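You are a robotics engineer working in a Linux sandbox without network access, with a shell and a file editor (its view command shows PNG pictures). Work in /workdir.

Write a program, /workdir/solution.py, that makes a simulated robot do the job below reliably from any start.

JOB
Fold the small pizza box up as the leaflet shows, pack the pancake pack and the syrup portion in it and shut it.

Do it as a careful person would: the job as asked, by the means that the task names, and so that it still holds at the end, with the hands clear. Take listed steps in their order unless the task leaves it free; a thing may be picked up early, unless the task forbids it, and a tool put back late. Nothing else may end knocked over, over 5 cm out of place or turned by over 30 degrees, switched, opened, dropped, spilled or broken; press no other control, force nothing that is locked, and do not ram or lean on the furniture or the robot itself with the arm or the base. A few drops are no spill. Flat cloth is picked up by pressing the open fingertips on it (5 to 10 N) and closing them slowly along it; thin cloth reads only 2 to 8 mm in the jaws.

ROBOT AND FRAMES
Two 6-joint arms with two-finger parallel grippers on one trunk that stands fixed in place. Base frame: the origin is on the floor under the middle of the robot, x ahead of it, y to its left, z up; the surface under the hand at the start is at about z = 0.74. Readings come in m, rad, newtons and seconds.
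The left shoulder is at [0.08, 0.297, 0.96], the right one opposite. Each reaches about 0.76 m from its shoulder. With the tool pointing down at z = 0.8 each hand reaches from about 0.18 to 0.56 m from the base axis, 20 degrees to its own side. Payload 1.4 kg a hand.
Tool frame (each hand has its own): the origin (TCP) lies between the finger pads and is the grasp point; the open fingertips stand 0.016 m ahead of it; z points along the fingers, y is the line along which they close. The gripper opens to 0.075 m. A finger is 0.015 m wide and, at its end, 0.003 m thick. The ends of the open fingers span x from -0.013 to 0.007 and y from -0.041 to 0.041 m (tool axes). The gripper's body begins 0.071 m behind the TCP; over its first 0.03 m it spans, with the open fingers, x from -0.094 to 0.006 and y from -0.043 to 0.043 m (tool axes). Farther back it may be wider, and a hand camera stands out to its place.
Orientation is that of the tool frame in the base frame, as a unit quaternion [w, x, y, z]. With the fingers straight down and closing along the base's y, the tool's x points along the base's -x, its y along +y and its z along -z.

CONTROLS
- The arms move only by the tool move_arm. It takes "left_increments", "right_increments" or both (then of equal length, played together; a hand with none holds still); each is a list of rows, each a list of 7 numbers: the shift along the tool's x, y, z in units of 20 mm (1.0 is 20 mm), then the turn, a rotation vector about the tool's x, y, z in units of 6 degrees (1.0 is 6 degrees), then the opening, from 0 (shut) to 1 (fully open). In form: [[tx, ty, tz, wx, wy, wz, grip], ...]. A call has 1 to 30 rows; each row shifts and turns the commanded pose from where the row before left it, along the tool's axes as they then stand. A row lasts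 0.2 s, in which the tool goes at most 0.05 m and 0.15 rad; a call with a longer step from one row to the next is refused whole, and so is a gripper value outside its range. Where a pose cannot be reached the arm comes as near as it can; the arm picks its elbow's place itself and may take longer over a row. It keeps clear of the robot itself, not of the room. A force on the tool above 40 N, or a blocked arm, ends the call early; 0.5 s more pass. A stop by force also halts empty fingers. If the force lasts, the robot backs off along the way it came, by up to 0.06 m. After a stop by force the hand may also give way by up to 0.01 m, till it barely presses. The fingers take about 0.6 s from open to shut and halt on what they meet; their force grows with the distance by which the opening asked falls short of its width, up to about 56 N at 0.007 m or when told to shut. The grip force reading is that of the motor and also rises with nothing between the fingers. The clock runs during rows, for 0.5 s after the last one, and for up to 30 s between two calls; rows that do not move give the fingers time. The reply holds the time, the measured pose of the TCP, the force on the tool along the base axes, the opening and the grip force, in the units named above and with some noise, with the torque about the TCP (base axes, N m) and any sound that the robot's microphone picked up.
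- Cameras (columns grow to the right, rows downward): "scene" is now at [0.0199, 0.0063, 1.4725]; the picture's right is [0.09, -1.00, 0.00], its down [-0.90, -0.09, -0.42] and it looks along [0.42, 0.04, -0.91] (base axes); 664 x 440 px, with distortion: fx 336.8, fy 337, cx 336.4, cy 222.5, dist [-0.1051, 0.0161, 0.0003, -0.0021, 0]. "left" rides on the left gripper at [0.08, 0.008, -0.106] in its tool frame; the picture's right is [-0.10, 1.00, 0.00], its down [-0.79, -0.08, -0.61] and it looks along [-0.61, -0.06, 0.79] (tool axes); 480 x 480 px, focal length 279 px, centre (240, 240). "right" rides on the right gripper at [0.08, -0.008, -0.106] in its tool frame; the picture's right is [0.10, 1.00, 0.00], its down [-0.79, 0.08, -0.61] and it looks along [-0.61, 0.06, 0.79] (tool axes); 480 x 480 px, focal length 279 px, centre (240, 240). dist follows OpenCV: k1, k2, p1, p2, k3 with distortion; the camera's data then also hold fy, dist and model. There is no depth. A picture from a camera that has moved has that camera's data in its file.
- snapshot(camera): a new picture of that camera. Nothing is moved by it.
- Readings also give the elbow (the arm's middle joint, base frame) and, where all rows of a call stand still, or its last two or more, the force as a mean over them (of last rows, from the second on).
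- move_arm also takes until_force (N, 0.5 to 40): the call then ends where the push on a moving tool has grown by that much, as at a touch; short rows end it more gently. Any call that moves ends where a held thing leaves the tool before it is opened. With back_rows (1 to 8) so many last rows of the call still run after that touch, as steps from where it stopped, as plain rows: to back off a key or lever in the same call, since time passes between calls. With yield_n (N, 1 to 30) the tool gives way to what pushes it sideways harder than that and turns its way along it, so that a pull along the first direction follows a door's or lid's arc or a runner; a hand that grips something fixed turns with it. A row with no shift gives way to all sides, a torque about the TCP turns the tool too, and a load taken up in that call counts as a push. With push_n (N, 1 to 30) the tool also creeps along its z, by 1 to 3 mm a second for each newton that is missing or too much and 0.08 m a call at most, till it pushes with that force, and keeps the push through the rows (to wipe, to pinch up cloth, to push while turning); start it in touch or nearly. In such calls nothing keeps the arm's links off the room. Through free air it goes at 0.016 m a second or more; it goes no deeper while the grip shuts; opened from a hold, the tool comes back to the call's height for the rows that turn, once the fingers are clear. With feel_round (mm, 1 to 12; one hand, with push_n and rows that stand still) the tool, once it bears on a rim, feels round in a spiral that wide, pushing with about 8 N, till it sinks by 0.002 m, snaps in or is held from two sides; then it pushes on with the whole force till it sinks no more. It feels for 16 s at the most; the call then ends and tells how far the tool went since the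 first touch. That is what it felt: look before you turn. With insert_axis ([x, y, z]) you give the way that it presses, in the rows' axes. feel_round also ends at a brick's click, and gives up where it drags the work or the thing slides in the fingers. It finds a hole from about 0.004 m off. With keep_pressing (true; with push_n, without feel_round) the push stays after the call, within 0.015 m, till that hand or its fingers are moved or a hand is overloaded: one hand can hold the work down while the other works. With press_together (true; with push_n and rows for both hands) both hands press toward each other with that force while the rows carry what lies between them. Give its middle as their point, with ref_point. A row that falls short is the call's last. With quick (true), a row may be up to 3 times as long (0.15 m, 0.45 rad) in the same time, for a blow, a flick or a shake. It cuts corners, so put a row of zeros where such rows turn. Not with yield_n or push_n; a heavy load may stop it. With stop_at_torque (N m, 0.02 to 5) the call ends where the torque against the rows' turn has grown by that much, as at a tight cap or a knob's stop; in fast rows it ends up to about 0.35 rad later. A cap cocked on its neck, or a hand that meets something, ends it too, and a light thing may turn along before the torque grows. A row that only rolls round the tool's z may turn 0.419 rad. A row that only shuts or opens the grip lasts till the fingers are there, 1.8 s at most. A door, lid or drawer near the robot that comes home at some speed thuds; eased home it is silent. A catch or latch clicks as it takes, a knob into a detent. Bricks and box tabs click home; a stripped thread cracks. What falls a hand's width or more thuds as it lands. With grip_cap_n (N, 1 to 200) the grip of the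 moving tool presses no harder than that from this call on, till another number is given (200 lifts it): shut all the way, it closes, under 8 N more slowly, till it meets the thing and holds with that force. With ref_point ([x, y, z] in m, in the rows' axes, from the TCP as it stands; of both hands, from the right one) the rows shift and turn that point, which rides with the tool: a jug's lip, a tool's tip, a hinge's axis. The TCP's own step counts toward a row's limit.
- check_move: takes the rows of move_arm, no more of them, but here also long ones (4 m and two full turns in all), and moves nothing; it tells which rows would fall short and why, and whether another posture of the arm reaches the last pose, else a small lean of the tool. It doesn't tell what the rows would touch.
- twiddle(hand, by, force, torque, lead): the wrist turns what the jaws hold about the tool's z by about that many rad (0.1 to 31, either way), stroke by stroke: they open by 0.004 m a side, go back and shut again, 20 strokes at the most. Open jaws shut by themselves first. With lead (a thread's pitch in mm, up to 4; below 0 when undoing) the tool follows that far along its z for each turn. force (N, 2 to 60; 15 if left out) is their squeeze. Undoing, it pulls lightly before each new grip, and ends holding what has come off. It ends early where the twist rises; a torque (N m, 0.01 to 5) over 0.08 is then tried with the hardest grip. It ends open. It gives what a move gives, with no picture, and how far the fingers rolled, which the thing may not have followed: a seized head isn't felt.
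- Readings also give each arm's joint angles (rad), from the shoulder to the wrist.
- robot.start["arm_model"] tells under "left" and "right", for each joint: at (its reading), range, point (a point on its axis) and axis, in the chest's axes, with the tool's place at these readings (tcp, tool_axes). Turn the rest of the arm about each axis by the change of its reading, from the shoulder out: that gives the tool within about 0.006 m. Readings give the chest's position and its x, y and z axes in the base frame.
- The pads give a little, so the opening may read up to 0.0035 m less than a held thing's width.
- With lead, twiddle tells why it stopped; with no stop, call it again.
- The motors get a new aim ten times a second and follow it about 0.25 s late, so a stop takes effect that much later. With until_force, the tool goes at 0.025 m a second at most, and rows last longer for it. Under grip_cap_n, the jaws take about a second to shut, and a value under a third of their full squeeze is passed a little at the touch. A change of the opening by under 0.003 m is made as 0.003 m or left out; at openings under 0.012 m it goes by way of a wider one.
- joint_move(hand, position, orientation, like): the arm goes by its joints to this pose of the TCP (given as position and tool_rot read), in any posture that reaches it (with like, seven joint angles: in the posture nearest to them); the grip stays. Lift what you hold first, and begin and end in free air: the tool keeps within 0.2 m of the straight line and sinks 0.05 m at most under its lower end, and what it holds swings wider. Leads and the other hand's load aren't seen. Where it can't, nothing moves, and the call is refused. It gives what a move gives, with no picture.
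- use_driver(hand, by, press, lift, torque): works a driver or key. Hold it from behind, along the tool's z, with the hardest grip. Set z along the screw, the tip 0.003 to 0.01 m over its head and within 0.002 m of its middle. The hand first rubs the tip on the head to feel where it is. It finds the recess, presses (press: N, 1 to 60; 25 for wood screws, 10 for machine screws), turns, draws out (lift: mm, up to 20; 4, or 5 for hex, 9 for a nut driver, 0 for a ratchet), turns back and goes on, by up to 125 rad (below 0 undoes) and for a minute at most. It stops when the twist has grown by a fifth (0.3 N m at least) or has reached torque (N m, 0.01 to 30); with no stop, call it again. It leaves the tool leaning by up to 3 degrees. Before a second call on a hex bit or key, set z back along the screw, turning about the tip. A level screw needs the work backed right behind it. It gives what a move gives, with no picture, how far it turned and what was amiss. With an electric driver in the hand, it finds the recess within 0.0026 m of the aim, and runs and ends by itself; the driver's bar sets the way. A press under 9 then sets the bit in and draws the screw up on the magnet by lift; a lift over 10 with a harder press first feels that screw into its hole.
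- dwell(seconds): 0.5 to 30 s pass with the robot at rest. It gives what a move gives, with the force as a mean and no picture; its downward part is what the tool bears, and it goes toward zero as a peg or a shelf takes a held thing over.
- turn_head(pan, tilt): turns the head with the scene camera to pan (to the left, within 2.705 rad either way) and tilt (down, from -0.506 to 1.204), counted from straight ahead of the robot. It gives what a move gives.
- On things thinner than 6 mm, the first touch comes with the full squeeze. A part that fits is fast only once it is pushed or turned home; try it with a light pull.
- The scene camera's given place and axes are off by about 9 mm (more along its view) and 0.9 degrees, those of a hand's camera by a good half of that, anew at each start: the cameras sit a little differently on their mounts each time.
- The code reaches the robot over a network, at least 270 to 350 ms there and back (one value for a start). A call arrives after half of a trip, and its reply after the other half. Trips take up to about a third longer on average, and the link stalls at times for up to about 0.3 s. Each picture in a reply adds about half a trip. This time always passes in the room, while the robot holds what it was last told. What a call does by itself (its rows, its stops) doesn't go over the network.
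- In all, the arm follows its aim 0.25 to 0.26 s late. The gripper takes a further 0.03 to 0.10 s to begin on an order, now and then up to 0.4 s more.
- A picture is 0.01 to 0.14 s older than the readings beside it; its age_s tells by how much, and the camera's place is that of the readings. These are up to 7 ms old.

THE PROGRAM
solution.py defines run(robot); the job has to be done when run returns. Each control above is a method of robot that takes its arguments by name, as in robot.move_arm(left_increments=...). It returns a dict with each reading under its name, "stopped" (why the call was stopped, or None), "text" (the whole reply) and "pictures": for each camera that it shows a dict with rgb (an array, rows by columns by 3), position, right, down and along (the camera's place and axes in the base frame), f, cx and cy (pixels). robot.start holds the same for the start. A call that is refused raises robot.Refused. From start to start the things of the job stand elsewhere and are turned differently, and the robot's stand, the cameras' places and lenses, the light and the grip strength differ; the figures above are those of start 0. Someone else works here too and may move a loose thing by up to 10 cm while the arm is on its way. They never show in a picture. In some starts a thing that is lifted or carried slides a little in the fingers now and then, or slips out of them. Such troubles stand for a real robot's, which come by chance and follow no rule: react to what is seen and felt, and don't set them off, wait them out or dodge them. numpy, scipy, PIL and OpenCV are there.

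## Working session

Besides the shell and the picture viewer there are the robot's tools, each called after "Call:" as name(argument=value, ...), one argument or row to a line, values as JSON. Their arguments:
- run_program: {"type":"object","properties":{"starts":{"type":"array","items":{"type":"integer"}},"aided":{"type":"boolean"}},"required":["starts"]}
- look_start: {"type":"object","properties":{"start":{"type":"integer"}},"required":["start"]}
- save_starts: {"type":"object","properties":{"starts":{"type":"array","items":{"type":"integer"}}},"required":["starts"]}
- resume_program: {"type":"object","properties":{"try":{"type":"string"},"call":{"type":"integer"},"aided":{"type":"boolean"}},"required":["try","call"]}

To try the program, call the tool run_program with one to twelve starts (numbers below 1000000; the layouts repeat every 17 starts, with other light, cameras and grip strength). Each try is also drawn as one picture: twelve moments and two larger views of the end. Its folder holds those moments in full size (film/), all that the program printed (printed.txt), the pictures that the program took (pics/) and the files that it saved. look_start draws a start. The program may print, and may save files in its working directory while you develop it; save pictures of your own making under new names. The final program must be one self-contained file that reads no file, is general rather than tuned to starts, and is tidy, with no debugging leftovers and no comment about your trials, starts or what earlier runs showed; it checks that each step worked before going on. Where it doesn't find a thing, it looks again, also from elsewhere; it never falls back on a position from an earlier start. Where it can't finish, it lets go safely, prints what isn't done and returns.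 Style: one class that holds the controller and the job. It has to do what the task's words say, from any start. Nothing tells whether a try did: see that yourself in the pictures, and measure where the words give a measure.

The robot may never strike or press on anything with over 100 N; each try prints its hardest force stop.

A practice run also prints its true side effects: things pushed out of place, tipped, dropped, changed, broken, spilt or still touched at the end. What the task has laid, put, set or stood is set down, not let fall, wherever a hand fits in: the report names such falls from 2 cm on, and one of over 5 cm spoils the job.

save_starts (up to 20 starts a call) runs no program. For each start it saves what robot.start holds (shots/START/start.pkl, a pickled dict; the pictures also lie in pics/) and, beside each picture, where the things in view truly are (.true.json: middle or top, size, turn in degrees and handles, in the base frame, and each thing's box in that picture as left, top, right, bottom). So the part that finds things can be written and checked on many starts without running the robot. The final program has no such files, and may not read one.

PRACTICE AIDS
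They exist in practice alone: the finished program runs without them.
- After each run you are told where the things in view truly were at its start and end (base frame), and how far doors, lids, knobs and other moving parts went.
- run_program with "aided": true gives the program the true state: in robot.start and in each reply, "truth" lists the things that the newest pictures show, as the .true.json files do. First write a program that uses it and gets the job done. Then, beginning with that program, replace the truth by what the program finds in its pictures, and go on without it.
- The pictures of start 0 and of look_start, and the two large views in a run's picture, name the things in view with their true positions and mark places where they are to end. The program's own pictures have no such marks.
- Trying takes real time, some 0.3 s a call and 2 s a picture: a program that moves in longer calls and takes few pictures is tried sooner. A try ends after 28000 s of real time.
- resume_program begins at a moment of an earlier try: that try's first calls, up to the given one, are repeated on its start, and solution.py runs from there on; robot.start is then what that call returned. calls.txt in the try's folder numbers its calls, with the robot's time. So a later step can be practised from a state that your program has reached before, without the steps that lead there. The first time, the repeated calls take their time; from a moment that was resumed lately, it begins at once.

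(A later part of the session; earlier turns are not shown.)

```bash
cd /workdir; ls d2; wc -l d2/[a-y]_*.py; cat d2/a_geom.py d2/b_path.py d2/c_card.py
```

```text
a_geom.py
b.sh
b_path.py
blk.py
c_card.py
c_vision.py
c_ways.py
d_ctl.py
e1.py
e2.py
e_see.py
f_plan.py
g_job.py
lg.py
m.py
o.sh
old
old2
ovl.py
q.sh
r.sh
y_dev.py
zoff.py
  138 d2/a_geom.py
   74 d2/b_path.py
   48 d2/c_card.py
  222 d2/c_vision.py
  193 d2/c_ways.py
  180 d2/d_ctl.py
  129 d2/e_see.py
  149 d2/f_plan.py
  267 d2/g_job.py
   77 d2/y_dev.py
 1477 total
"""Folds a small pizza box, packs it and shuts it. Lengths are in mm, angles in degrees unless named rad."""
import collections
import itertools

import cv2
import numpy as np
from scipy.optimize import least_squares
from scipy.sparse import coo_matrix
from scipy.sparse.csgraph import dijkstra
from scipy.spatial import cKDTree
from scipy.spatial.transform import Rotation

X, Y, Z = np.eye(3)
TABLE = 740.0


def vec(*v):
    return np.array(v, float)


def unit(v):
    return v / (np.linalg.norm(v, axis=-1, keepdims=True) + 1e-12)


def expm(rad):
    return Rotation.from_rotvec(np.reshape(rad, (-1, 3))).as_matrix().reshape(*np.shape(rad), 3)


def logm(R):
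    return Rotation.from_matrix(R).as_rotvec()


def turn(axis, deg):
    return expm(np.multiply.outer(np.radians(deg), axis))


def wrap(deg):
    return (deg + 180) % 360 - 180


def down(heading, pitch=0, roll=0):
    """Tool axes with the fingers down, leaning by pitch toward heading and by roll to its left."""
    return turn(Z, heading) @ turn(Y, -pitch) @ turn(X, roll) @ np.diag([-1.0, 1, -1])


def apply(R, v):
    return (R @ v[..., None])[..., 0]


# ---- The arms. Joint angles are counted from: upper arm upright, forearm and tool straight ahead.
FOOT = {"left": vec(60, 300, 960), "right": vec(60, -300, 960)}
SHOULDER, UPPER, FORE, WRIST = vec(20, 0, 0), vec(0, 0, 264), vec(245, 0, 60), vec(74, 0, 0)
HAND = vec(44, 0, 182.3)  # from the wrist to between the fingertips, in tool axes
TIP = vec(0, 0, 16)  # from the TCP to the same place
TOOL_AHEAD = np.array([[0.0, 0, 1], [0, 1, 0], [-1, 0, 0]])
LIMITS = np.radians([[-145, -88, -88, -88, -88, -118], [145, 118, 85, 88, 88, 118]])
STIFFNESS = vec(80, 80, 80, 10, 10, 10) * 1000  # N mm per rad
# Spheres round the arm: link (upper arm, forearm, wrist, hand from the fingertips), centre, radius.
HULL = np.array([
    (0, 0, 0, 60, 45), (0, 0, 0, 160, 42), (0, 0, 0, 264, 50),
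    (1, 32, 0, 54, 38), (1, 113, 0, 56, 40), (1, 173, 0, 60, 34), (1, 245, 0, 66, 46),
    (2, 34, 0, 10, 34), (2, 68, 0, 70, 34), (2, 74, 0, 0, 36),
    (3, -46, 0, -150, 35), (3, -48, 0, -112, 32), (3, -90, 30, -104, 18), (3, -90, -30, -104, 18),
    (3, -45, 32, -102, 15), (3, -45, -32, -102, 15), (3, -5, 32, -100, 13), (3, -5, -32, -100, 13),
    (3, 88, 0, -131, 25), (3, 40, 0, -142, 12), (3, -20, 0, -68, 20)], float)
FINGERS = np.array([(0, 1, -6, 7), (-6, 4, -28, 11), (-14, 8, -52, 16), (-42, 16, -84, 12)], float)  # from the jaw's face
RADII = np.r_[HULL[:, 4], FINGERS[:, 3], FINGERS[:, 3]]


def forward(hand, q):
    """Places and axes of the four links, and the joints' points and axes, for joint angles q (rad)."""
    about = lambda axis, i: expm(q[..., i, None] * axis)
    trunk = about(Z, 0)
    upper = trunk @ about(Y, 1)
    fore = upper @ about(Y, 2)
    wrist = fore @ about(Y, 3)
    tool = wrist @ about(Z, 4) @ about(X, 5) @ TOOL_AHEAD
    p1 = FOOT[hand] + trunk @ SHOULDER
    p2 = p1 + upper @ UPPER
    p3 = p2 + fore @ FORE
    p4 = p3 + wrist @ WRIST
    links = [(p1, upper), (p2, fore), (p3, wrist), (p4 + tool @ HAND, tool)]
    points = np.stack([FOOT[hand] + 0 * p1, p1, p2, p3, p4, p4], -2)
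    axes = np.stack([trunk[..., 2]] + [trunk[..., 1]] * 3 + [wrist[..., 2], tool[..., 2]], -2)
    return links, points, axes


def inverse(hand, p, R):
    """Joint angles (rad) for a fingertip pose, and how many mm the stretched arm has to spare."""
    w = p - R @ HAND - FOOT[hand]
    q1 = np.arctan2(w[..., 1], w[..., 0])
    M = expm(-q1[..., None] * Z) @ R @ TOOL_AHEAD.T
    pitch = np.arctan2(-M[..., 2, 0], M[..., 0, 0])
    r = np.hypot(w[..., 0], w[..., 1]) - SHOULDER[0] - WRIST[0] * np.cos(pitch)
    z = w[..., 2] + WRIST[0] * np.sin(pitch)
    a, b, d = UPPER[2], np.linalg.norm(FORE), np.hypot(r, z)
    q2 = np.arctan2(r, z) - np.arccos(np.clip((a * a + d * d - b * b) / (2 * a * d), -1, 1))
    q3 = np.arccos(np.clip((d * d - a * a - b * b) / (2 * a * b), -1, 1)) - np.arctan2(FORE[0], FORE[2])
    q5, q6 = np.arcsin(np.clip(M[..., 1, 0], -1, 1)), np.arctan2(-M[..., 1, 2], M[..., 1, 1])
    return np.stack([q1, q2, q3, pitch - q2 - q3, q5, q6], -1), a + b - d


def wound_up(hand, q, wrench):
    """The joint angles to command so that the soft arm, held at q, bears on the work with this force and moment."""
    (*_, (tip, _)), points, axes = forward(hand, q)
    return q + (apply(np.cross(axes, tip[..., None, :] - points), wrench[..., :3]) + apply(axes, wrench[..., 3:])) / STIFFNESS


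def hull(hand, p, R, width):
    """The centres of the spheres round the arm and its fingers."""
    links = forward(hand, inverse(hand, p, R)[0])[0][:3] + [(p, R)]
    balls = [links[int(s[0])][0] + links[int(s[0])][1] @ s[1:4] for s in HULL]
    balls += [p + R @ (s[:3] * (1, side, 1)) + R[..., 1] * side * np.asarray(width)[..., None] / 2 for side in (1, -1) for s in FINGERS]
    return np.stack(balls, -2)


# An arm's flaws are the shifts of its foot, its joints' readings (rad) and its fingertips. Besides, it leans and sags.
USUAL_FLAWS = {hand: np.r_[2, -2 * side, -0.8, np.radians([0, -0.5, 0.55, 0, 0, 0]), 0, 0, 0] for hand, side in (("left", 1), ("right", -1))}
LEAN, SAG = turn(Y, -0.88), np.radians([0, 0.25, 0.05, 0.53, 0.64, 1.72]) / 1000


def sag(hand, q):
    (*_, (p, R)), points, axes = forward(hand, q)
    return SAG * (np.cross((p + R @ vec(-30, 0, -110))[..., None, :] - points, -9.81 * Z) * axes).sum(-1)


def true_pose(hand, flaws, p, R):
    """Where the fingertips truly are when they are read at this pose."""
    q = inverse(hand, p, R)[0]
    p, R = forward(hand, q + flaws[3:9] + sag(hand, q))[0][3]
    return FOOT[hand] + flaws[:3] + (p + R @ flaws[9:] - FOOT[hand]) @ LEAN.T, LEAN @ R


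def motor_angles(hand, flaws, p, R):
    """The joint readings at which the fingertips truly have this pose, and the reach to spare."""
    R = LEAN.T @ R
    q, spare = inverse(hand, FOOT[hand] + (p - FOOT[hand] - flaws[:3]) @ LEAN - R @ flaws[9:], R)
    return q - flaws[3:9] - sag(hand, q), spare

def step(p=None, R=None, **more):
    """A waypoint: the point `at` of the tool goes to p (or by `by`), bearing on the work with F and M."""
    return {k: v for k, v in dict(more, p=p, R=R).items() if v is not None}


def mirroring(axes):
    return vec(1, np.sign(np.linalg.det(axes)), 1)


def sample(start, steps, frame):
    """Rows (fingertip place, axes, wrench, opening) in the room for waypoints in a frame, which may be a mirrored one."""
    origin, axes = frame
    p, R, wrench, width = start
    rows, mirror = [], mirroring(axes)
    for s in steps:
        at = mirror * s.get("at", 0)
        R1 = axes @ s["R"] * mirror if "R" in s else R
        a = p + R @ at
        b = origin + axes @ s["p"] if "p" in s else a + axes @ s.get("by", 0 * X)
        force = axes @ s.get("F", 0 * X)
        wrench1 = np.r_[force, np.cross(R1 @ at, force) + mirror[1] * axes @ s.get("M", 0 * X)]
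        width, spin = s.get("width", width), logm(R.T @ R1)
        n = s.get("rows") or int(np.ceil(max(1, np.linalg.norm(b - a) / s.get("speed", 40), np.linalg.norm(spin) / 0.12,
                                             np.linalg.norm(force - wrench[:3]) / 4)))
        share = np.arange(1, n + 1)[:, None] / n
        for u, Q in zip(share, R @ expm(share * spin)):
            rows.append((a + (b - a) * u - Q @ at, Q, wrench + (wrench1 - wrench) * u, width))
        p, R, wrench, width = rows[-1]
    return rows


def columns(rows, n, which=range(4)):
    """Rows as arrays, the last one repeated till there are n."""
    return [np.array([row[i] for row in rows + rows[-1:] * (n - len(rows))]) for i in which]


def extremes(rows, n=9):
    """The few rows that differ most from each other."""
    marks = np.array([np.r_[p, 200 * R[:, 2], 100 * R[:, 1], 5 * wrench[:3]] for p, R, wrench, _ in rows])
    chosen, gaps = [], np.linalg.norm(marks - marks.mean(0), axis=1)
    for _ in range(min(n, len(rows))):
        chosen.append(gaps.argmax())
        gaps = np.linalg.norm(marks[:, None] - marks[chosen], axis=2).min(1)
    return [rows[i] for i in chosen]


def hinge(out, angle):
    """Direction along a panel that has risen by angle from pointing `out`, and its upper face's normal."""
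    c, s = np.cos(np.radians(angle)), np.sin(np.radians(angle))
    return out * c + Z * s, Z * c - out * s


ROOM = (0 * X, np.eye(3))
HANDS = ("left", "right")
OPEN = 75.0
TRAY_GRIP = 20  # newtons


# A manoeuvre: the hand that does it, a function that gives the parts of its path, and that function's choices of arguments.
Way = collections.namedtuple("Way", "hand make options")


def product(*choices):
    return list(itertools.product(*choices))


class Mishap(Exception):
    """A step went wrong and may be tried again."""


class Unfinished(Exception):
    """The job cannot go on."""


# ---- The blank. Its frame has x toward the right side, y toward the lid and z up from the table.
def mirrored(points):
    return [(-x, y) for x, y in reversed(points)]


def symmetric(points):
    return points + mirrored(points)


SIDE = [(81.5, -83.2), (132.1, -83.2), (132.1, 83.2), (81.5, 83.2)]
BACK_EAR = [(84.5, 83.2), (130.2, 83.2), (130.2, 123), (120, 142), (84.5, 142)]
FRONT_EAR = [(x, -y) for x, y in reversed(BACK_EAR)]
WING = [(77.2, 144), (88, 147.5), (98, 155), (109, 170), (119.5, 192), (119.5, 277), (77.2, 293)]
# For each panel: the one it hangs on, a point of its crease, the way it points when flat, and its outline.
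PANELS = {
    "floor": (None, None, None, symmetric([(81.5, -86.5), (81.5, 86.5)])),
    "RS": ("floor", (81.5, 0), X, SIDE), "LS": ("floor", (-81.5, 0), -X, mirrored(SIDE)),
    "RF": ("RS", (0, -83.2), -Y, FRONT_EAR), "LF": ("LS", (0, -83.2), -Y, mirrored(FRONT_EAR)),
    "RB": ("RS", (0, 83.2), Y, BACK_EAR), "LB": ("LS", (0, 83.2), Y, mirrored(BACK_EAR)),
    "FW": ("floor", (0, -86.5), -Y, symmetric([(82.5, -137.5), (82.5, -86.5)])),
    "WT": ("FW", (0, -137.5), -Y, symmetric([(78.5, -144.4), (78.5, -137.5)])),
    "IW": ("WT", (0, -144.4), -Y, symmetric([(27, -192.4), (28, -195.4), (60, -195.4), (61.5, -192.4), (75.5, -192.4), (78.5, -144.4)])),
    "BW": ("floor", (0, 86.5), Y, symmetric([(81.5, 86.5), (81.5, 137.6)])),
    "LID": ("BW", (0, 137.6), Y, symmetric([(77.2, 137.6), (77.2, 300.7)])),
    "RW": ("LID", (77.2, 0), X, WING), "LW": ("LID", (-77.2, 0), -X, mirrored(WING)),
    "FL": ("LID", (0, 300.7), Y, symmetric([(71, 300.7), (60, 343)]))}


def placements(angle, box):
    """Where each panel's flat coordinates go, as a shift and a rotation, for these crease angles."""
    placed = {"floor": box}
    for name, (parent, point, out, _) in PANELS.items():
        if parent:
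            (t, R), p, Q = placed[parent], vec(*point, 1.5), turn(np.cross(out, Z), angle[name])
            placed[name] = t + R @ (p - Q @ p), R @ Q
    return placed


def scatter(outline, gap=14):
    """Points all over a convex outline."""
    corners = np.c_[outline, np.full(len(outline), 1.5)]
    rim = np.concatenate([np.linspace(a, b, 2 + int(np.linalg.norm(b - a) / gap))[:-1] for a, b in zip(corners, np.roll(corners, -1, 0))])
    grid = np.mgrid[-140:140:2 * gap, -200:350:2 * gap, 1.5:2].reshape(3, -1).T
    return np.r_[rim, [p for p in grid if cv2.pointPolygonTest(np.float32(outline), p[:2], False) > 0] or rim[:1]]


CARD = {name: scatter(panel[3]) for name, panel in PANELS.items()}
```

```bash
cd /workdir; cat d2/c_ways.py d2/d_ctl.py
```

```text
# ---- Paths of the fingertips, in the box's frame. Most come in parts, between which the job checks how things stand.
def pin(p, R, press, width=0):
    """The fingertips come down on the card and hold it on the table."""
    return [step(p + 60 * Z, R, width=width), step(p + 12 * Z, speed=25), step(p, speed=5), step(F=-6 * Z), step(F=-press * Z)]


UNPIN = [step(F=-6 * Z), step(rows=2), step(by=15 * Z, speed=8), step(by=60 * Z)]


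def prise(crease, out, length, R0, start, inset=15):
    """One finger pins the card inside the crease, the other nips the panel's edge and the hand rolls it up.

    On the way the inner finger slides into the crease, where the rising panel stops it.
    """
    axis, inner = np.cross(out, Z), -np.sign(R0[:, 1] @ out) * Y / 2
    spot, force = crease - inset * out + 3 * Z, -4 * out - 16 * Z
    flat, wide, span = turn(axis, -3.5) @ R0, min(OPEN, inset + length + 10), inset + length * np.cos(np.radians(start))
    plant = [step(spot + 45 * Z, flat, width=wide, at=inner * wide), step(spot + 10 * Z, at=inner * wide, speed=15),
             step(spot, at=inner * wide, speed=5), step(F=-6 * Z, at=inner * wide * 0.7), step(F=-16 * Z, at=inner * wide * 0.8),
             step(spot, F=force, M=-100 * axis, at=inner * span, width=0, rows=9)]
    roll = []
    for tilt in np.r_[-3.5:6:1.6, 6:50 - start / 2:2.4]:
        slid, ease = np.clip((tilt - 8) / 22, 0, 1), np.clip((tilt - 25) / 25, 0, 1)
        roll.append(step(spot + slid * (inset - 2) * out, turn(axis, tilt) @ R0, F=force + ease * (2 * out + 4 * Z),
                         M=axis * min(300, 12 * tilt), at=inner * (span - slid * inset), rows=1))
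    leave = [step(spot, F=-10 * Z, at=inner * wide, width=wide, rows=3), step(spot, flat, F=-5 * Z, at=inner * wide),
             step(), step(by=14 * Z, speed=10), step(by=31 * Z)]
    return plant, roll, leave


def clamp(crease, out, length, R0, start, tilt):
    """The outer finger goes down beside the raised edge; the jaws shut and rise till they hold the panel's faces."""
    axis, outer = np.cross(out, Z), np.sign(R0[:, 1] @ out) * Y / 2
    along = -hinge(out, 90 - tilt)[0]
    edge = lambda angle: crease + 1.5 * Z + length * hinge(out, angle)[0] - 1.5 * hinge(out, angle)[1]
    depth = min(22, (edge(start)[2] - 2) / -along[2])
    span = lambda angle: (3 + depth * np.cos(np.radians(angle + tilt))) / np.sin(np.radians(angle + tilt))
    tip, clear = edge(start) + depth * along, (12 - depth * along @ out) * out
    wide = min(OPEN, span(start) + 14 + clear @ out)
    path = [step(tip + clear + 45 * Z, turn(axis, -tilt) @ R0, width=wide, at=outer * wide),
            step(tip + clear + 8 * Z, at=outer * wide, speed=15), step(tip + clear, at=outer * wide, speed=5),
            step(tip, at=outer * wide, speed=8), step(tip, at=outer * span(start), width=span(start), rows=4)]
    for angle in np.linspace(start, 90 - tilt, 12)[1:]:
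        path.append(step(edge(angle) + depth * along, at=outer * span(angle), width=span(angle) * (span(angle) > 12),
                         F=-3 * Z, M=axis * min(150, 7 * (angle - start)), rows=1))
    return path + [step(F=-3 * Z, M=axis * 150, width=0, rows=4)], length - depth


def between(start, end):
    """Angles from just after start to end, some 6 degrees apart."""
    return np.linspace(start, end, 2 + int(np.abs(np.subtract(end, start)).max() / 6))[1:]


def swing(crease, out, radius, R0, start, end, rest):
    """Turns a panel that is held by its faces about its crease, and eases it back to where it will stay."""
    axis = np.cross(out, Z)
    held = lambda angle, strain, rows=1: step(crease + 1.5 * Z + radius * hinge(out, angle)[0], turn(axis, angle - 90) @ R0,
                                              F=-(3 + 5 * strain) * Z, M=axis * 500 * strain, rows=rows)
    return ([held(a, a / end) for a in between(start, end)] + [held(end, 1, 2)]
            + [held(a, (a - rest) / (end - rest)) for a in between(end, rest)])


def twist(foot, up, along, inward, radius, depth, flip, lean, start, end, moment):
    """Takes a flap from the end of its crease and twists it. The flap points `along` at 0 and `inward` at 90."""
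    axis = np.cross(along, inward)
    fingers = -up * np.cos(np.radians(lean)) - along * np.sin(np.radians(lean))
    R0 = np.c_[np.cross(flip * inward, fingers), flip * inward, fingers]
    held = lambda a, **more: step(foot + turn(axis, a) @ along * radius, turn(axis, a) @ R0, **more)
    first = held(start)
    take = [step(first["p"] - first["R"][:, 2] * (depth + 18), first["R"], width=36), dict(first, speed=15), step(width=0, rows=4)]
    fold = [held(a, M=axis * moment * min(1, (a - start) / 30), rows=1) for a in between(start, end)] + [step(M=axis * moment, rows=3)]
    leave = [held(a, rows=1) for a in between(end, max(start, 0.6 * end))]
    return take, fold + leave, [step(width=26, rows=3), step(by=-leave[-1]["R"][:, 2] * (depth + 18), speed=20)]


def on_front(wall, bend, reach, off=0):
    """The point `reach` along the inner wall and `off` its outer face, for the front wall's angle and the bend at its top."""
    along, inward = hinge(-Y, wall + bend)
    top = vec(0, -86.5, 1.5) + 51 * hinge(-Y, wall)[0] + 6.9 * hinge(-Y, wall + max(bend / 4, bend - 35))[0]
    return top + reach * along - off * inward


def on_side(name, angle, y, lean, radius=31, **more):
    """The fingertips astride a side wall, leaning toward the front."""
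    out = X if name == "RS" else -X
    R = turn(np.cross(out, Z), angle - 90) @ down(-90 * np.sign(lean), abs(lean))
    return step(81.5 * out + vec(0, y, 1.5) + radius * hinge(out, angle)[0], R, **more)


def side_grip(name, angle, y, lean):
    """Takes a side wall by its faces, and lets go of it."""
    if angle > 55:
        take = [on_side(name, angle, y, lean, 85, width=36), on_side(name, angle, y, lean, speed=15), step(width=0, rows=5)]
        return take, [step(rows=2), step(width=36, rows=3), step(by=60 * Z)]
    out = X if name == "RS" else -X
    return clamp(81.5 * out + y * Y, out, 51, down(-90 * np.sign(lean), abs(lean)), max(17, angle), 20)[0], [step(rows=2), step(width=60, rows=3), step(by=60 * Z)]


def roll_over(wall0, bend0, x=39.0, near=16):
    """One finger rolls the inner wall over the ears. The other first holds a side upright, then backs the front wall."""
    inner = -Y / 2

    def touch(wall, bend, radius, off, width, tilt, lean, spin=0, push=0, press=0, drag=0, **more):
        R = turn(Z, -spin) @ turn(X, lean) @ turn(Y, tilt) @ down(-90)
        along, inward = hinge(-Y, wall + bend)
        corner = 7 * R[:, 0] * np.clip(5 * R[:, 0] @ inward, -1, 1)
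        clear = off + 1.5 + max(0, 6 * (R @ inner) @ inward)
        return step(x * X + on_front(wall, bend, radius, clear) - corner, R, at=inner * width, width=width,
                    F=push * inward + drag * along - press * X, **more)

    def braced(bend, radius, lean, **more):
        drop = touch(89, bend, radius, 0, OPEN, 20, lean)["p"][2] - 38
        return touch(89, bend, radius, 0, np.hypot(drop, 45), np.degrees(np.arctan2(drop, 45)), lean, press=2.5, **more)

    first = touch(wall0, bend0, near, 18, OPEN, 28, 20)
    push = [dict(first, p=first["p"] + vec(0, -15, 45)), dict(first, speed=15)]
    push += [touch(wall0 + (89 - wall0) * u, bend0 + 8 * u, near, 0, OPEN, 28, 20, push=4 * u, drag=u, rows=1) for u in np.linspace(0, 1, 8)]
    over = [braced(bend0 + 12, near, 20, push=6, drag=2, rows=7)]
    over += [braced(bend, near, np.interp(bend, (40, 130), (20, 0)), push=12, drag=4, rows=3) for bend in np.linspace(45, 140, 7)]
    over += [braced(140, 28, 0, push=5, drag=4, rows=7)]
    over += [touch(89, 140, 28, 0, 68, 3, 0, push=4, rows=4), touch(89, 140, 28, 0, 68, 0, 0, 88, push=4, rows=14)]
    R = over[-1]["R"]
    pinch = [touch(89, 140, 28, 0, 32, 0, 0, 88, push=3, rows=7), step(vec(x, -80, 22), R, width=16, F=-2 * Z, rows=8),
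             step(vec(x, -83, 19), R, width=0, F=-4 * Z, rows=6), step(F=-4 * Z, rows=4)]
    return push, over, pinch


def tray_grip(pitch):
    """Takes the finished front wall between the jaws."""
    return [step(vec(0, -83, 80), down(180, pitch), width=40), step(vec(0, -83, 30), speed=15), step(width=0, rows=6)]


def tuck(pitch):
    """The open fingers push both back ears in and then hold the tray's floor down."""
    hold = [step(vec(0, 130, 85), down(90, pitch), width=52), step(vec(0, 130, 18), speed=15), step(vec(0, 75, 14), F=-2 * Y, speed=10),
            step(vec(0, 73, 3), F=-1 * Y, speed=5), step(F=-14 * Z)]
    return hold, [step(rows=3), step(vec(0, 80, 25), speed=8), step(vec(0, 76, 70), speed=10), step(vec(0, 40, 110))]


def on_lid(wall, lid, s):
    """The point s along the lid, the way along it, and its inner face's normal."""
    up, inward = hinge(Y, wall + lid)
    return vec(0, 86.5, 1.5) + 51.1 * hinge(Y, wall)[0] + s * up, up, inward


def lift_lid(R0, reach, *stops):
    """The flap in the jaws, through stops given as (back wall, lid, flap) angles."""
    return [step(on_lid(wall, lid, 163.1)[0] + reach * hinge(Y, wall + lid + flap)[0], turn(X, wall + lid + flap - 90) @ R0,
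                 F=hinge(Y, wall)[1], rows=1) for start, end in zip(stops, stops[1:]) for wall, lid, flap in between(start, end)]


def bend_flap(wall, lid, start, pitch, end):
    """Takes the flap by its tip and folds it, lowering the lid as the hand tilts."""
    def held(wall, angle, back=0, **more):
        slope = wall + lid + angle
        return step(on_lid(wall, lid, 163.1)[0] + (22 + back) * hinge(Y, slope)[0], turn(X, slope - 90) @ down(180, pitch), **more)

    take = [held(wall, start, 45, width=44), held(wall, start, speed=15), step(width=0, rows=4)]
    fold = [held(wall, angle, M=X * min(130, 5 * (angle - start)), rows=1) for angle in between(start, end)] + [step(M=130 * X, rows=3)]
    fold += [held(*pair, rows=1) for pair in between((wall, end), (wall - 5, 0.6 * end))]
    return take, fold, [step(width=30, rows=3), held(wall - 5, 0.6 * end, 45, speed=20)]


def shove(pitch, wall, lid, s, tilt, push=0, **more):
    """The shut fingers bear on the back of the lid at s."""
    p, _, inward = on_lid(wall, lid, s)
    return step(p - 3 * inward, turn(X, tilt - 90) @ down(180, pitch), width=0, F=push * inward, **more)


def cradle(side, wall, lid, s, lean, roll, rolled=1, gap=0, push=1, squeeze=0, **more):
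    """One finger bears on the back of the lid at s while the other one pushes a wing in."""
    p, up, inward = on_lid(wall, lid, s)
    width, tilt = 33 / np.sin(np.radians(roll)), turn(up, -side * roll * rolled)
    p = p - 4 * inward + side * X * (74 - width * np.cos(np.radians(roll)))
    fingers = tilt @ inward * np.cos(np.radians(lean)) - up * np.sin(np.radians(lean))
    width = min(OPEN, width + gap)
    return step(p, np.c_[np.cross(tilt @ X, fingers), tilt @ X, fingers], width=width, at=-side * Y * width / 2,
                F=push * inward - squeeze * side * X, **more)


def lip(lid, pitch, gap=0, roll=27, push=0, squeeze=0, **more):
    """One finger bears on the top of the lid while the other one pushes the flap in."""
    p, up, inward = on_lid(90, lid, 163.1)
    width = 60 + min(gap, 15)
    return step(p - 3 * inward + (gap - width + 5) * up, turn(X, roll + lid - 90) @ down(180, pitch), width=width, at=-Y * width / 2,
                F=push * inward + squeeze * Y, **more)


def backstop(pitch, gap=0, lift=0, **more):
    """The open fingertips stand behind the back wall."""
    return step(vec(0, 93 + gap, 28 + lift), down(-90, pitch), width=OPEN, **more)

class PizzaBoxJob:
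    def __init__(self, robot):
        self.robot, self.reply = robot, robot.start
        self.flaws = dict(USUAL_FLAWS)
        self.skew = {name: np.zeros(6) for name in ("scene", *HANDS)}  # true less given pose of each camera
        self.front, self.back = HANDS  # the hands at the front wall's end and at the lid's
        self.leaflet = self.edge = None
        self.tray = None  # the option with which the front hand holds the tray, while it does
        self.box, self.angle, self.things = ROOM, dict.fromkeys(CREASES, 0.0), {}
        self.command, self.aim, self.mount, self.unsure = {}, {}, {}, set()
        for hand in HANDS:
            self.adopt(hand)
            (p, R), (c, C) = self.read(hand), given_pose(robot.start["pictures"][hand])
            self.mount[hand] = (c - p) @ R, R.T @ C

    # ---- Moving the arms

    def read(self, hand):
        w, *xyz = self.reply[hand + "_tool_rot"]
        R = Rotation.from_quat([*xyz, w]).as_matrix()
        return 1000 * vec(*self.reply[hand + "_position"]) + R @ TIP, R

    def width(self, hand):
        return 1000 * self.reply[hand + "_grip_width"]

    def pose(self, hand):
        return true_pose(hand, self.flaws[hand], *self.read(hand))

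    def adopt(self, hand):
        width = self.aim[hand][3] if hand in self.aim else min(OPEN, self.width(hand))
        self.command[hand] = self.read(hand)
        self.aim[hand] = (*self.pose(hand), np.zeros(6), width)

    def room(self, poses):
        """How many mm the arms keep from their limits, each other and what stands around, along the poses' last axis."""
        room, balls, n = {}, [], len(HULL)
        off_plate = lambda b: (np.hypot(np.maximum(b[..., 0] - 152, 0), np.maximum(b[..., 2] - 848, 0)) - RADII)[..., 3:].min(-1)
        for hand, (p, R, wrench, width) in poses.items():
            q, spare = motor_angles(hand, self.flaws[hand], p, R)
            b = hull(hand, p, R, width)
            balls.append(b[..., :n, :])
            room[hand, "reach"] = 3 * spare
            room[hand, "joints"] = 150 * np.minimum(q - LIMITS[0], LIMITS[1] - q).min(-1)
            room[hand, "table"] = (b[..., 2] - TABLE - RADII)[..., :n - 1].min(-1)
            room[hand, "plate"] = off_plate(b) - 14
            if np.abs(wrench[..., :3]).max() > 5:
                q = wound_up(hand, q, wrench)
                beyond = forward(hand, q)[0][3]
                room[hand, "force"] = np.minimum(off_plate(hull(hand, *beyond, width)) - 4, 8 + 150 * np.minimum(q - LIMITS[0], LIMITS[1] - q).min(-1))
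                room[hand, "strain"] = 125 - np.linalg.norm(beyond[0] - p, axis=-1)
            if self.leaflet:
                room[hand, "leaflet"] = (self.off_leaflet(b) - RADII).min(-1)
                room[hand, "edge"] = np.where(p[..., 2] < TABLE + 8, ((b[..., n::len(FINGERS), :] - self.edge[0]) @ self.edge[1]).min(-1), 99)
            for name in self.things:
                room[hand, name] = (self.off_thing(name, b) - RADII).min(-1)
        if len(balls) > 1:
            gaps = np.linalg.norm(balls[0][..., None, :] - balls[1][..., None, :, :], axis=-1)
            room["arms"] = (gaps - RADII[:n] - RADII[:n, None]).min((-1, -2)) - 5
        return {key: value.min(-1) for key, value in room.items()}

    def off_leaflet(self, points):
        origin, axes, size = self.leaflet
        return np.linalg.norm(np.maximum(np.abs((points - origin) @ axes) - size, 0), axis=-1)

    def off_thing(self, name, points):
        (origin, axes), half = self.things[name], SIZES[name] / 2
        return np.linalg.norm(np.maximum(np.abs((points - origin) @ axes - half * Z) - half, 0), axis=-1)

    def margins(self, rows):
        """The room along rows for one or both hands, the other hand staying where it is."""
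        n = max(map(len, rows.values()))
        room = self.room({hand: columns(rows.get(hand, [self.aim[hand]]), n) for hand in HANDS})
        return {key: value for key, value in room.items() if key == "arms" or key[0] in rows}

    def margin(self, rows):
        return min(self.margins(rows).values())

    def rows(self, hand, path, frame=None):
        """The rows of a path from its own first waypoint on."""
        return sample(self.aim[hand], [dict(path[0], rows=1)] + path[1:], frame or self.box)

    def move(self, hand, path, cap=200, tag="", **other):
        """Follows waypoints in the box's frame, the other hand keeping step with its own."""
        if not self.play({h: sample(self.aim[h], mine, self.box) for h, mine in {hand: path, **other}.items()}, cap, tag):
            raise Mishap("a hand was stopped")

    def play(self, rows, cap=200, tag=""):
        """The soft joints are wound up beyond each pose by as much as gives the forces asked for."""
        self.audit(rows)
        n, goals = max(map(len, rows.values())), {}
        for hand, mine in rows.items():
            p, R, wrench, width = columns(mine, n)
            q = wound_up(hand, motor_angles(hand, self.flaws[hand], p, R)[0], wrench)
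            goals[hand] = list(zip(*forward(hand, np.clip(q, *LIMITS))[0][3], np.minimum(width, OPEN)))
            self.aim[hand] = mine[-1]
        table = {hand: [] for hand in rows}
        for i in range(n):
            legs = {}
            for hand in rows:
                (p0, R0), (p1, R1, _) = self.command[hand], goals[hand][i]
                legs[hand] = p1 - R1 @ TIP - p0 + R0 @ TIP, logm(R0.T @ R1)
            k = 1 + int(max(max(np.linalg.norm(d) / 48, np.linalg.norm(w) / 0.145) for d, w in legs.values()))
            for hand, (d, w) in legs.items():
                for j in range(k):
                    shift = (self.command[hand][1] @ expm(w * j / k)).T @ d / k
                    table[hand].append([*map(float, np.r_[shift / 20, np.degrees(w) / k / 6, goals[hand][i][2] / OPEN])])
                self.command[hand] = goals[hand][i][:2]
        for i in range(0, len(table[hand]), 30):
            self.reply = self.robot.move_arm(grip_cap_n=cap, **{h + "_increments": t[i:i + 30] for h, t in table.items()})
            halted = self.reply["stopped"] or any("out of reach" in key for key in self.reply)
            if halted:
                break
        self.show(rows, tag, halted)
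        if halted:
            for hand in rows:
                self.adopt(hand)
                self.unsure.add(hand)
        return not halted

    def reseat(self, hand):
        """After a stop the command's whereabouts are lost; a move by the joints in free air sets it anew."""
        p, R = self.read(hand)
        p = p + 10 * Z
        *xyz, w = Rotation.from_matrix(R).as_quat()
        self.reply = self.robot.joint_move(hand=hand, position=((p - R @ TIP) / 1000).tolist(), orientation=[w, *xyz],
                                           like=self.reply[hand + "_joint angles"])
        self.adopt(hand)
        self.command[hand] = p, R
        self.unsure.discard(hand)

    def clearance(self, hand, rows):
        """For each row, how far the hand and the forearm stay from the card and the table."""
        card = np.concatenate([t + CARD[name] @ Q.T for name, (t, Q) in placements(self.angle, self.box).items()])
        balls = hull(hand, *columns(rows, len(rows), (0, 1, 3)))[:, 4:]
        return (np.minimum(cKDTree(card).query(balls)[0], balls[..., 2] - TABLE) - RADII[4:]).min(1)

    def route(self, hand, start, end):
        """Rows through free air: away from the start, across by the joints, and in to the end."""
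        rest = (*forward(hand, np.radians([0, 10, -10, 65, 0, 0]))[0][3], np.zeros(6), end[3])

        def across(a, b):
            q0, q1 = inverse(hand, *a[:2])[0], inverse(hand, *b[:2])[0]
            n = 2 + int(max(np.abs(q1 - q0).max() / 0.11, np.linalg.norm(b[0] - a[0]) / 38))
            return [(p, R, np.zeros(6), end[3]) for p, R in zip(*forward(hand, np.linspace(q0, q1, n)[1:])[0][3])]

        def exits(row):
            ways = [sample(row, [step(by=up * Z - back * row[1][:, 2], speed=25)], ROOM)
                    for up, back in ((0, 0), (30, 0), (0, 40), (70, 0), (40, 50), (120, 0), (0, 100), (80, 80), (180, 0))]
            floor, room = min(self.clearance(hand, [row])[0], 25) - 6, min(self.margin({hand: [row]}), 10) - 6
            return [way for way in ways if self.clearance(hand, way).min() >= floor and self.margin({hand: way}) >= room] or ways[:1]

        options = [(leave, via, enter) for leave in exits(start) for enter in exits(end) for via in ([], [rest])]
        best = None
        for leave, via, enter in sorted(options, key=lambda o: len(o[0]) + 14 * len(o[1]) + len(o[2])):
            stops = [leave[-1], *via, enter[-1]]
            middle = sum((across(a, b) for a, b in zip(stops, stops[1:])), [])
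            room = min(self.clearance(hand, middle).min() - 15, self.margin({hand: middle}))
            if best is None or room > best[0]:
                best = room, leave + middle + enter[-2::-1] + [end]
            if room >= 8:
                break
        self.note("route", round(best[0]), len(best[1])) if best[0] < 8 else 0
        return best[1]

    def travel(self, hand, goal, frame=None, cap=200):
        for _ in range(3):
            if hand in self.unsure:
                self.play({hand: sample(self.aim[hand], [step(by=Z * max(10, TABLE + 80 - self.aim[hand][0][2]))], ROOM)}, cap)
                self.reseat(hand)
            if self.play({hand: self.route(hand, self.aim[hand], self.rows(hand, [goal], frame)[0])}, cap, "travel"):
                return
        raise Unfinished("the way is blocked")

    def park(self, *hands):
        for hand in hands:
            side = np.sign(FOOT[hand][1])
            goal = step(vec(270, 420 * side, 960), down(30 * side, 5), width=OPEN)
            if np.linalg.norm(self.aim[hand][0] - goal["p"]) > 25:
                self.travel(hand, goal, ROOM)
```

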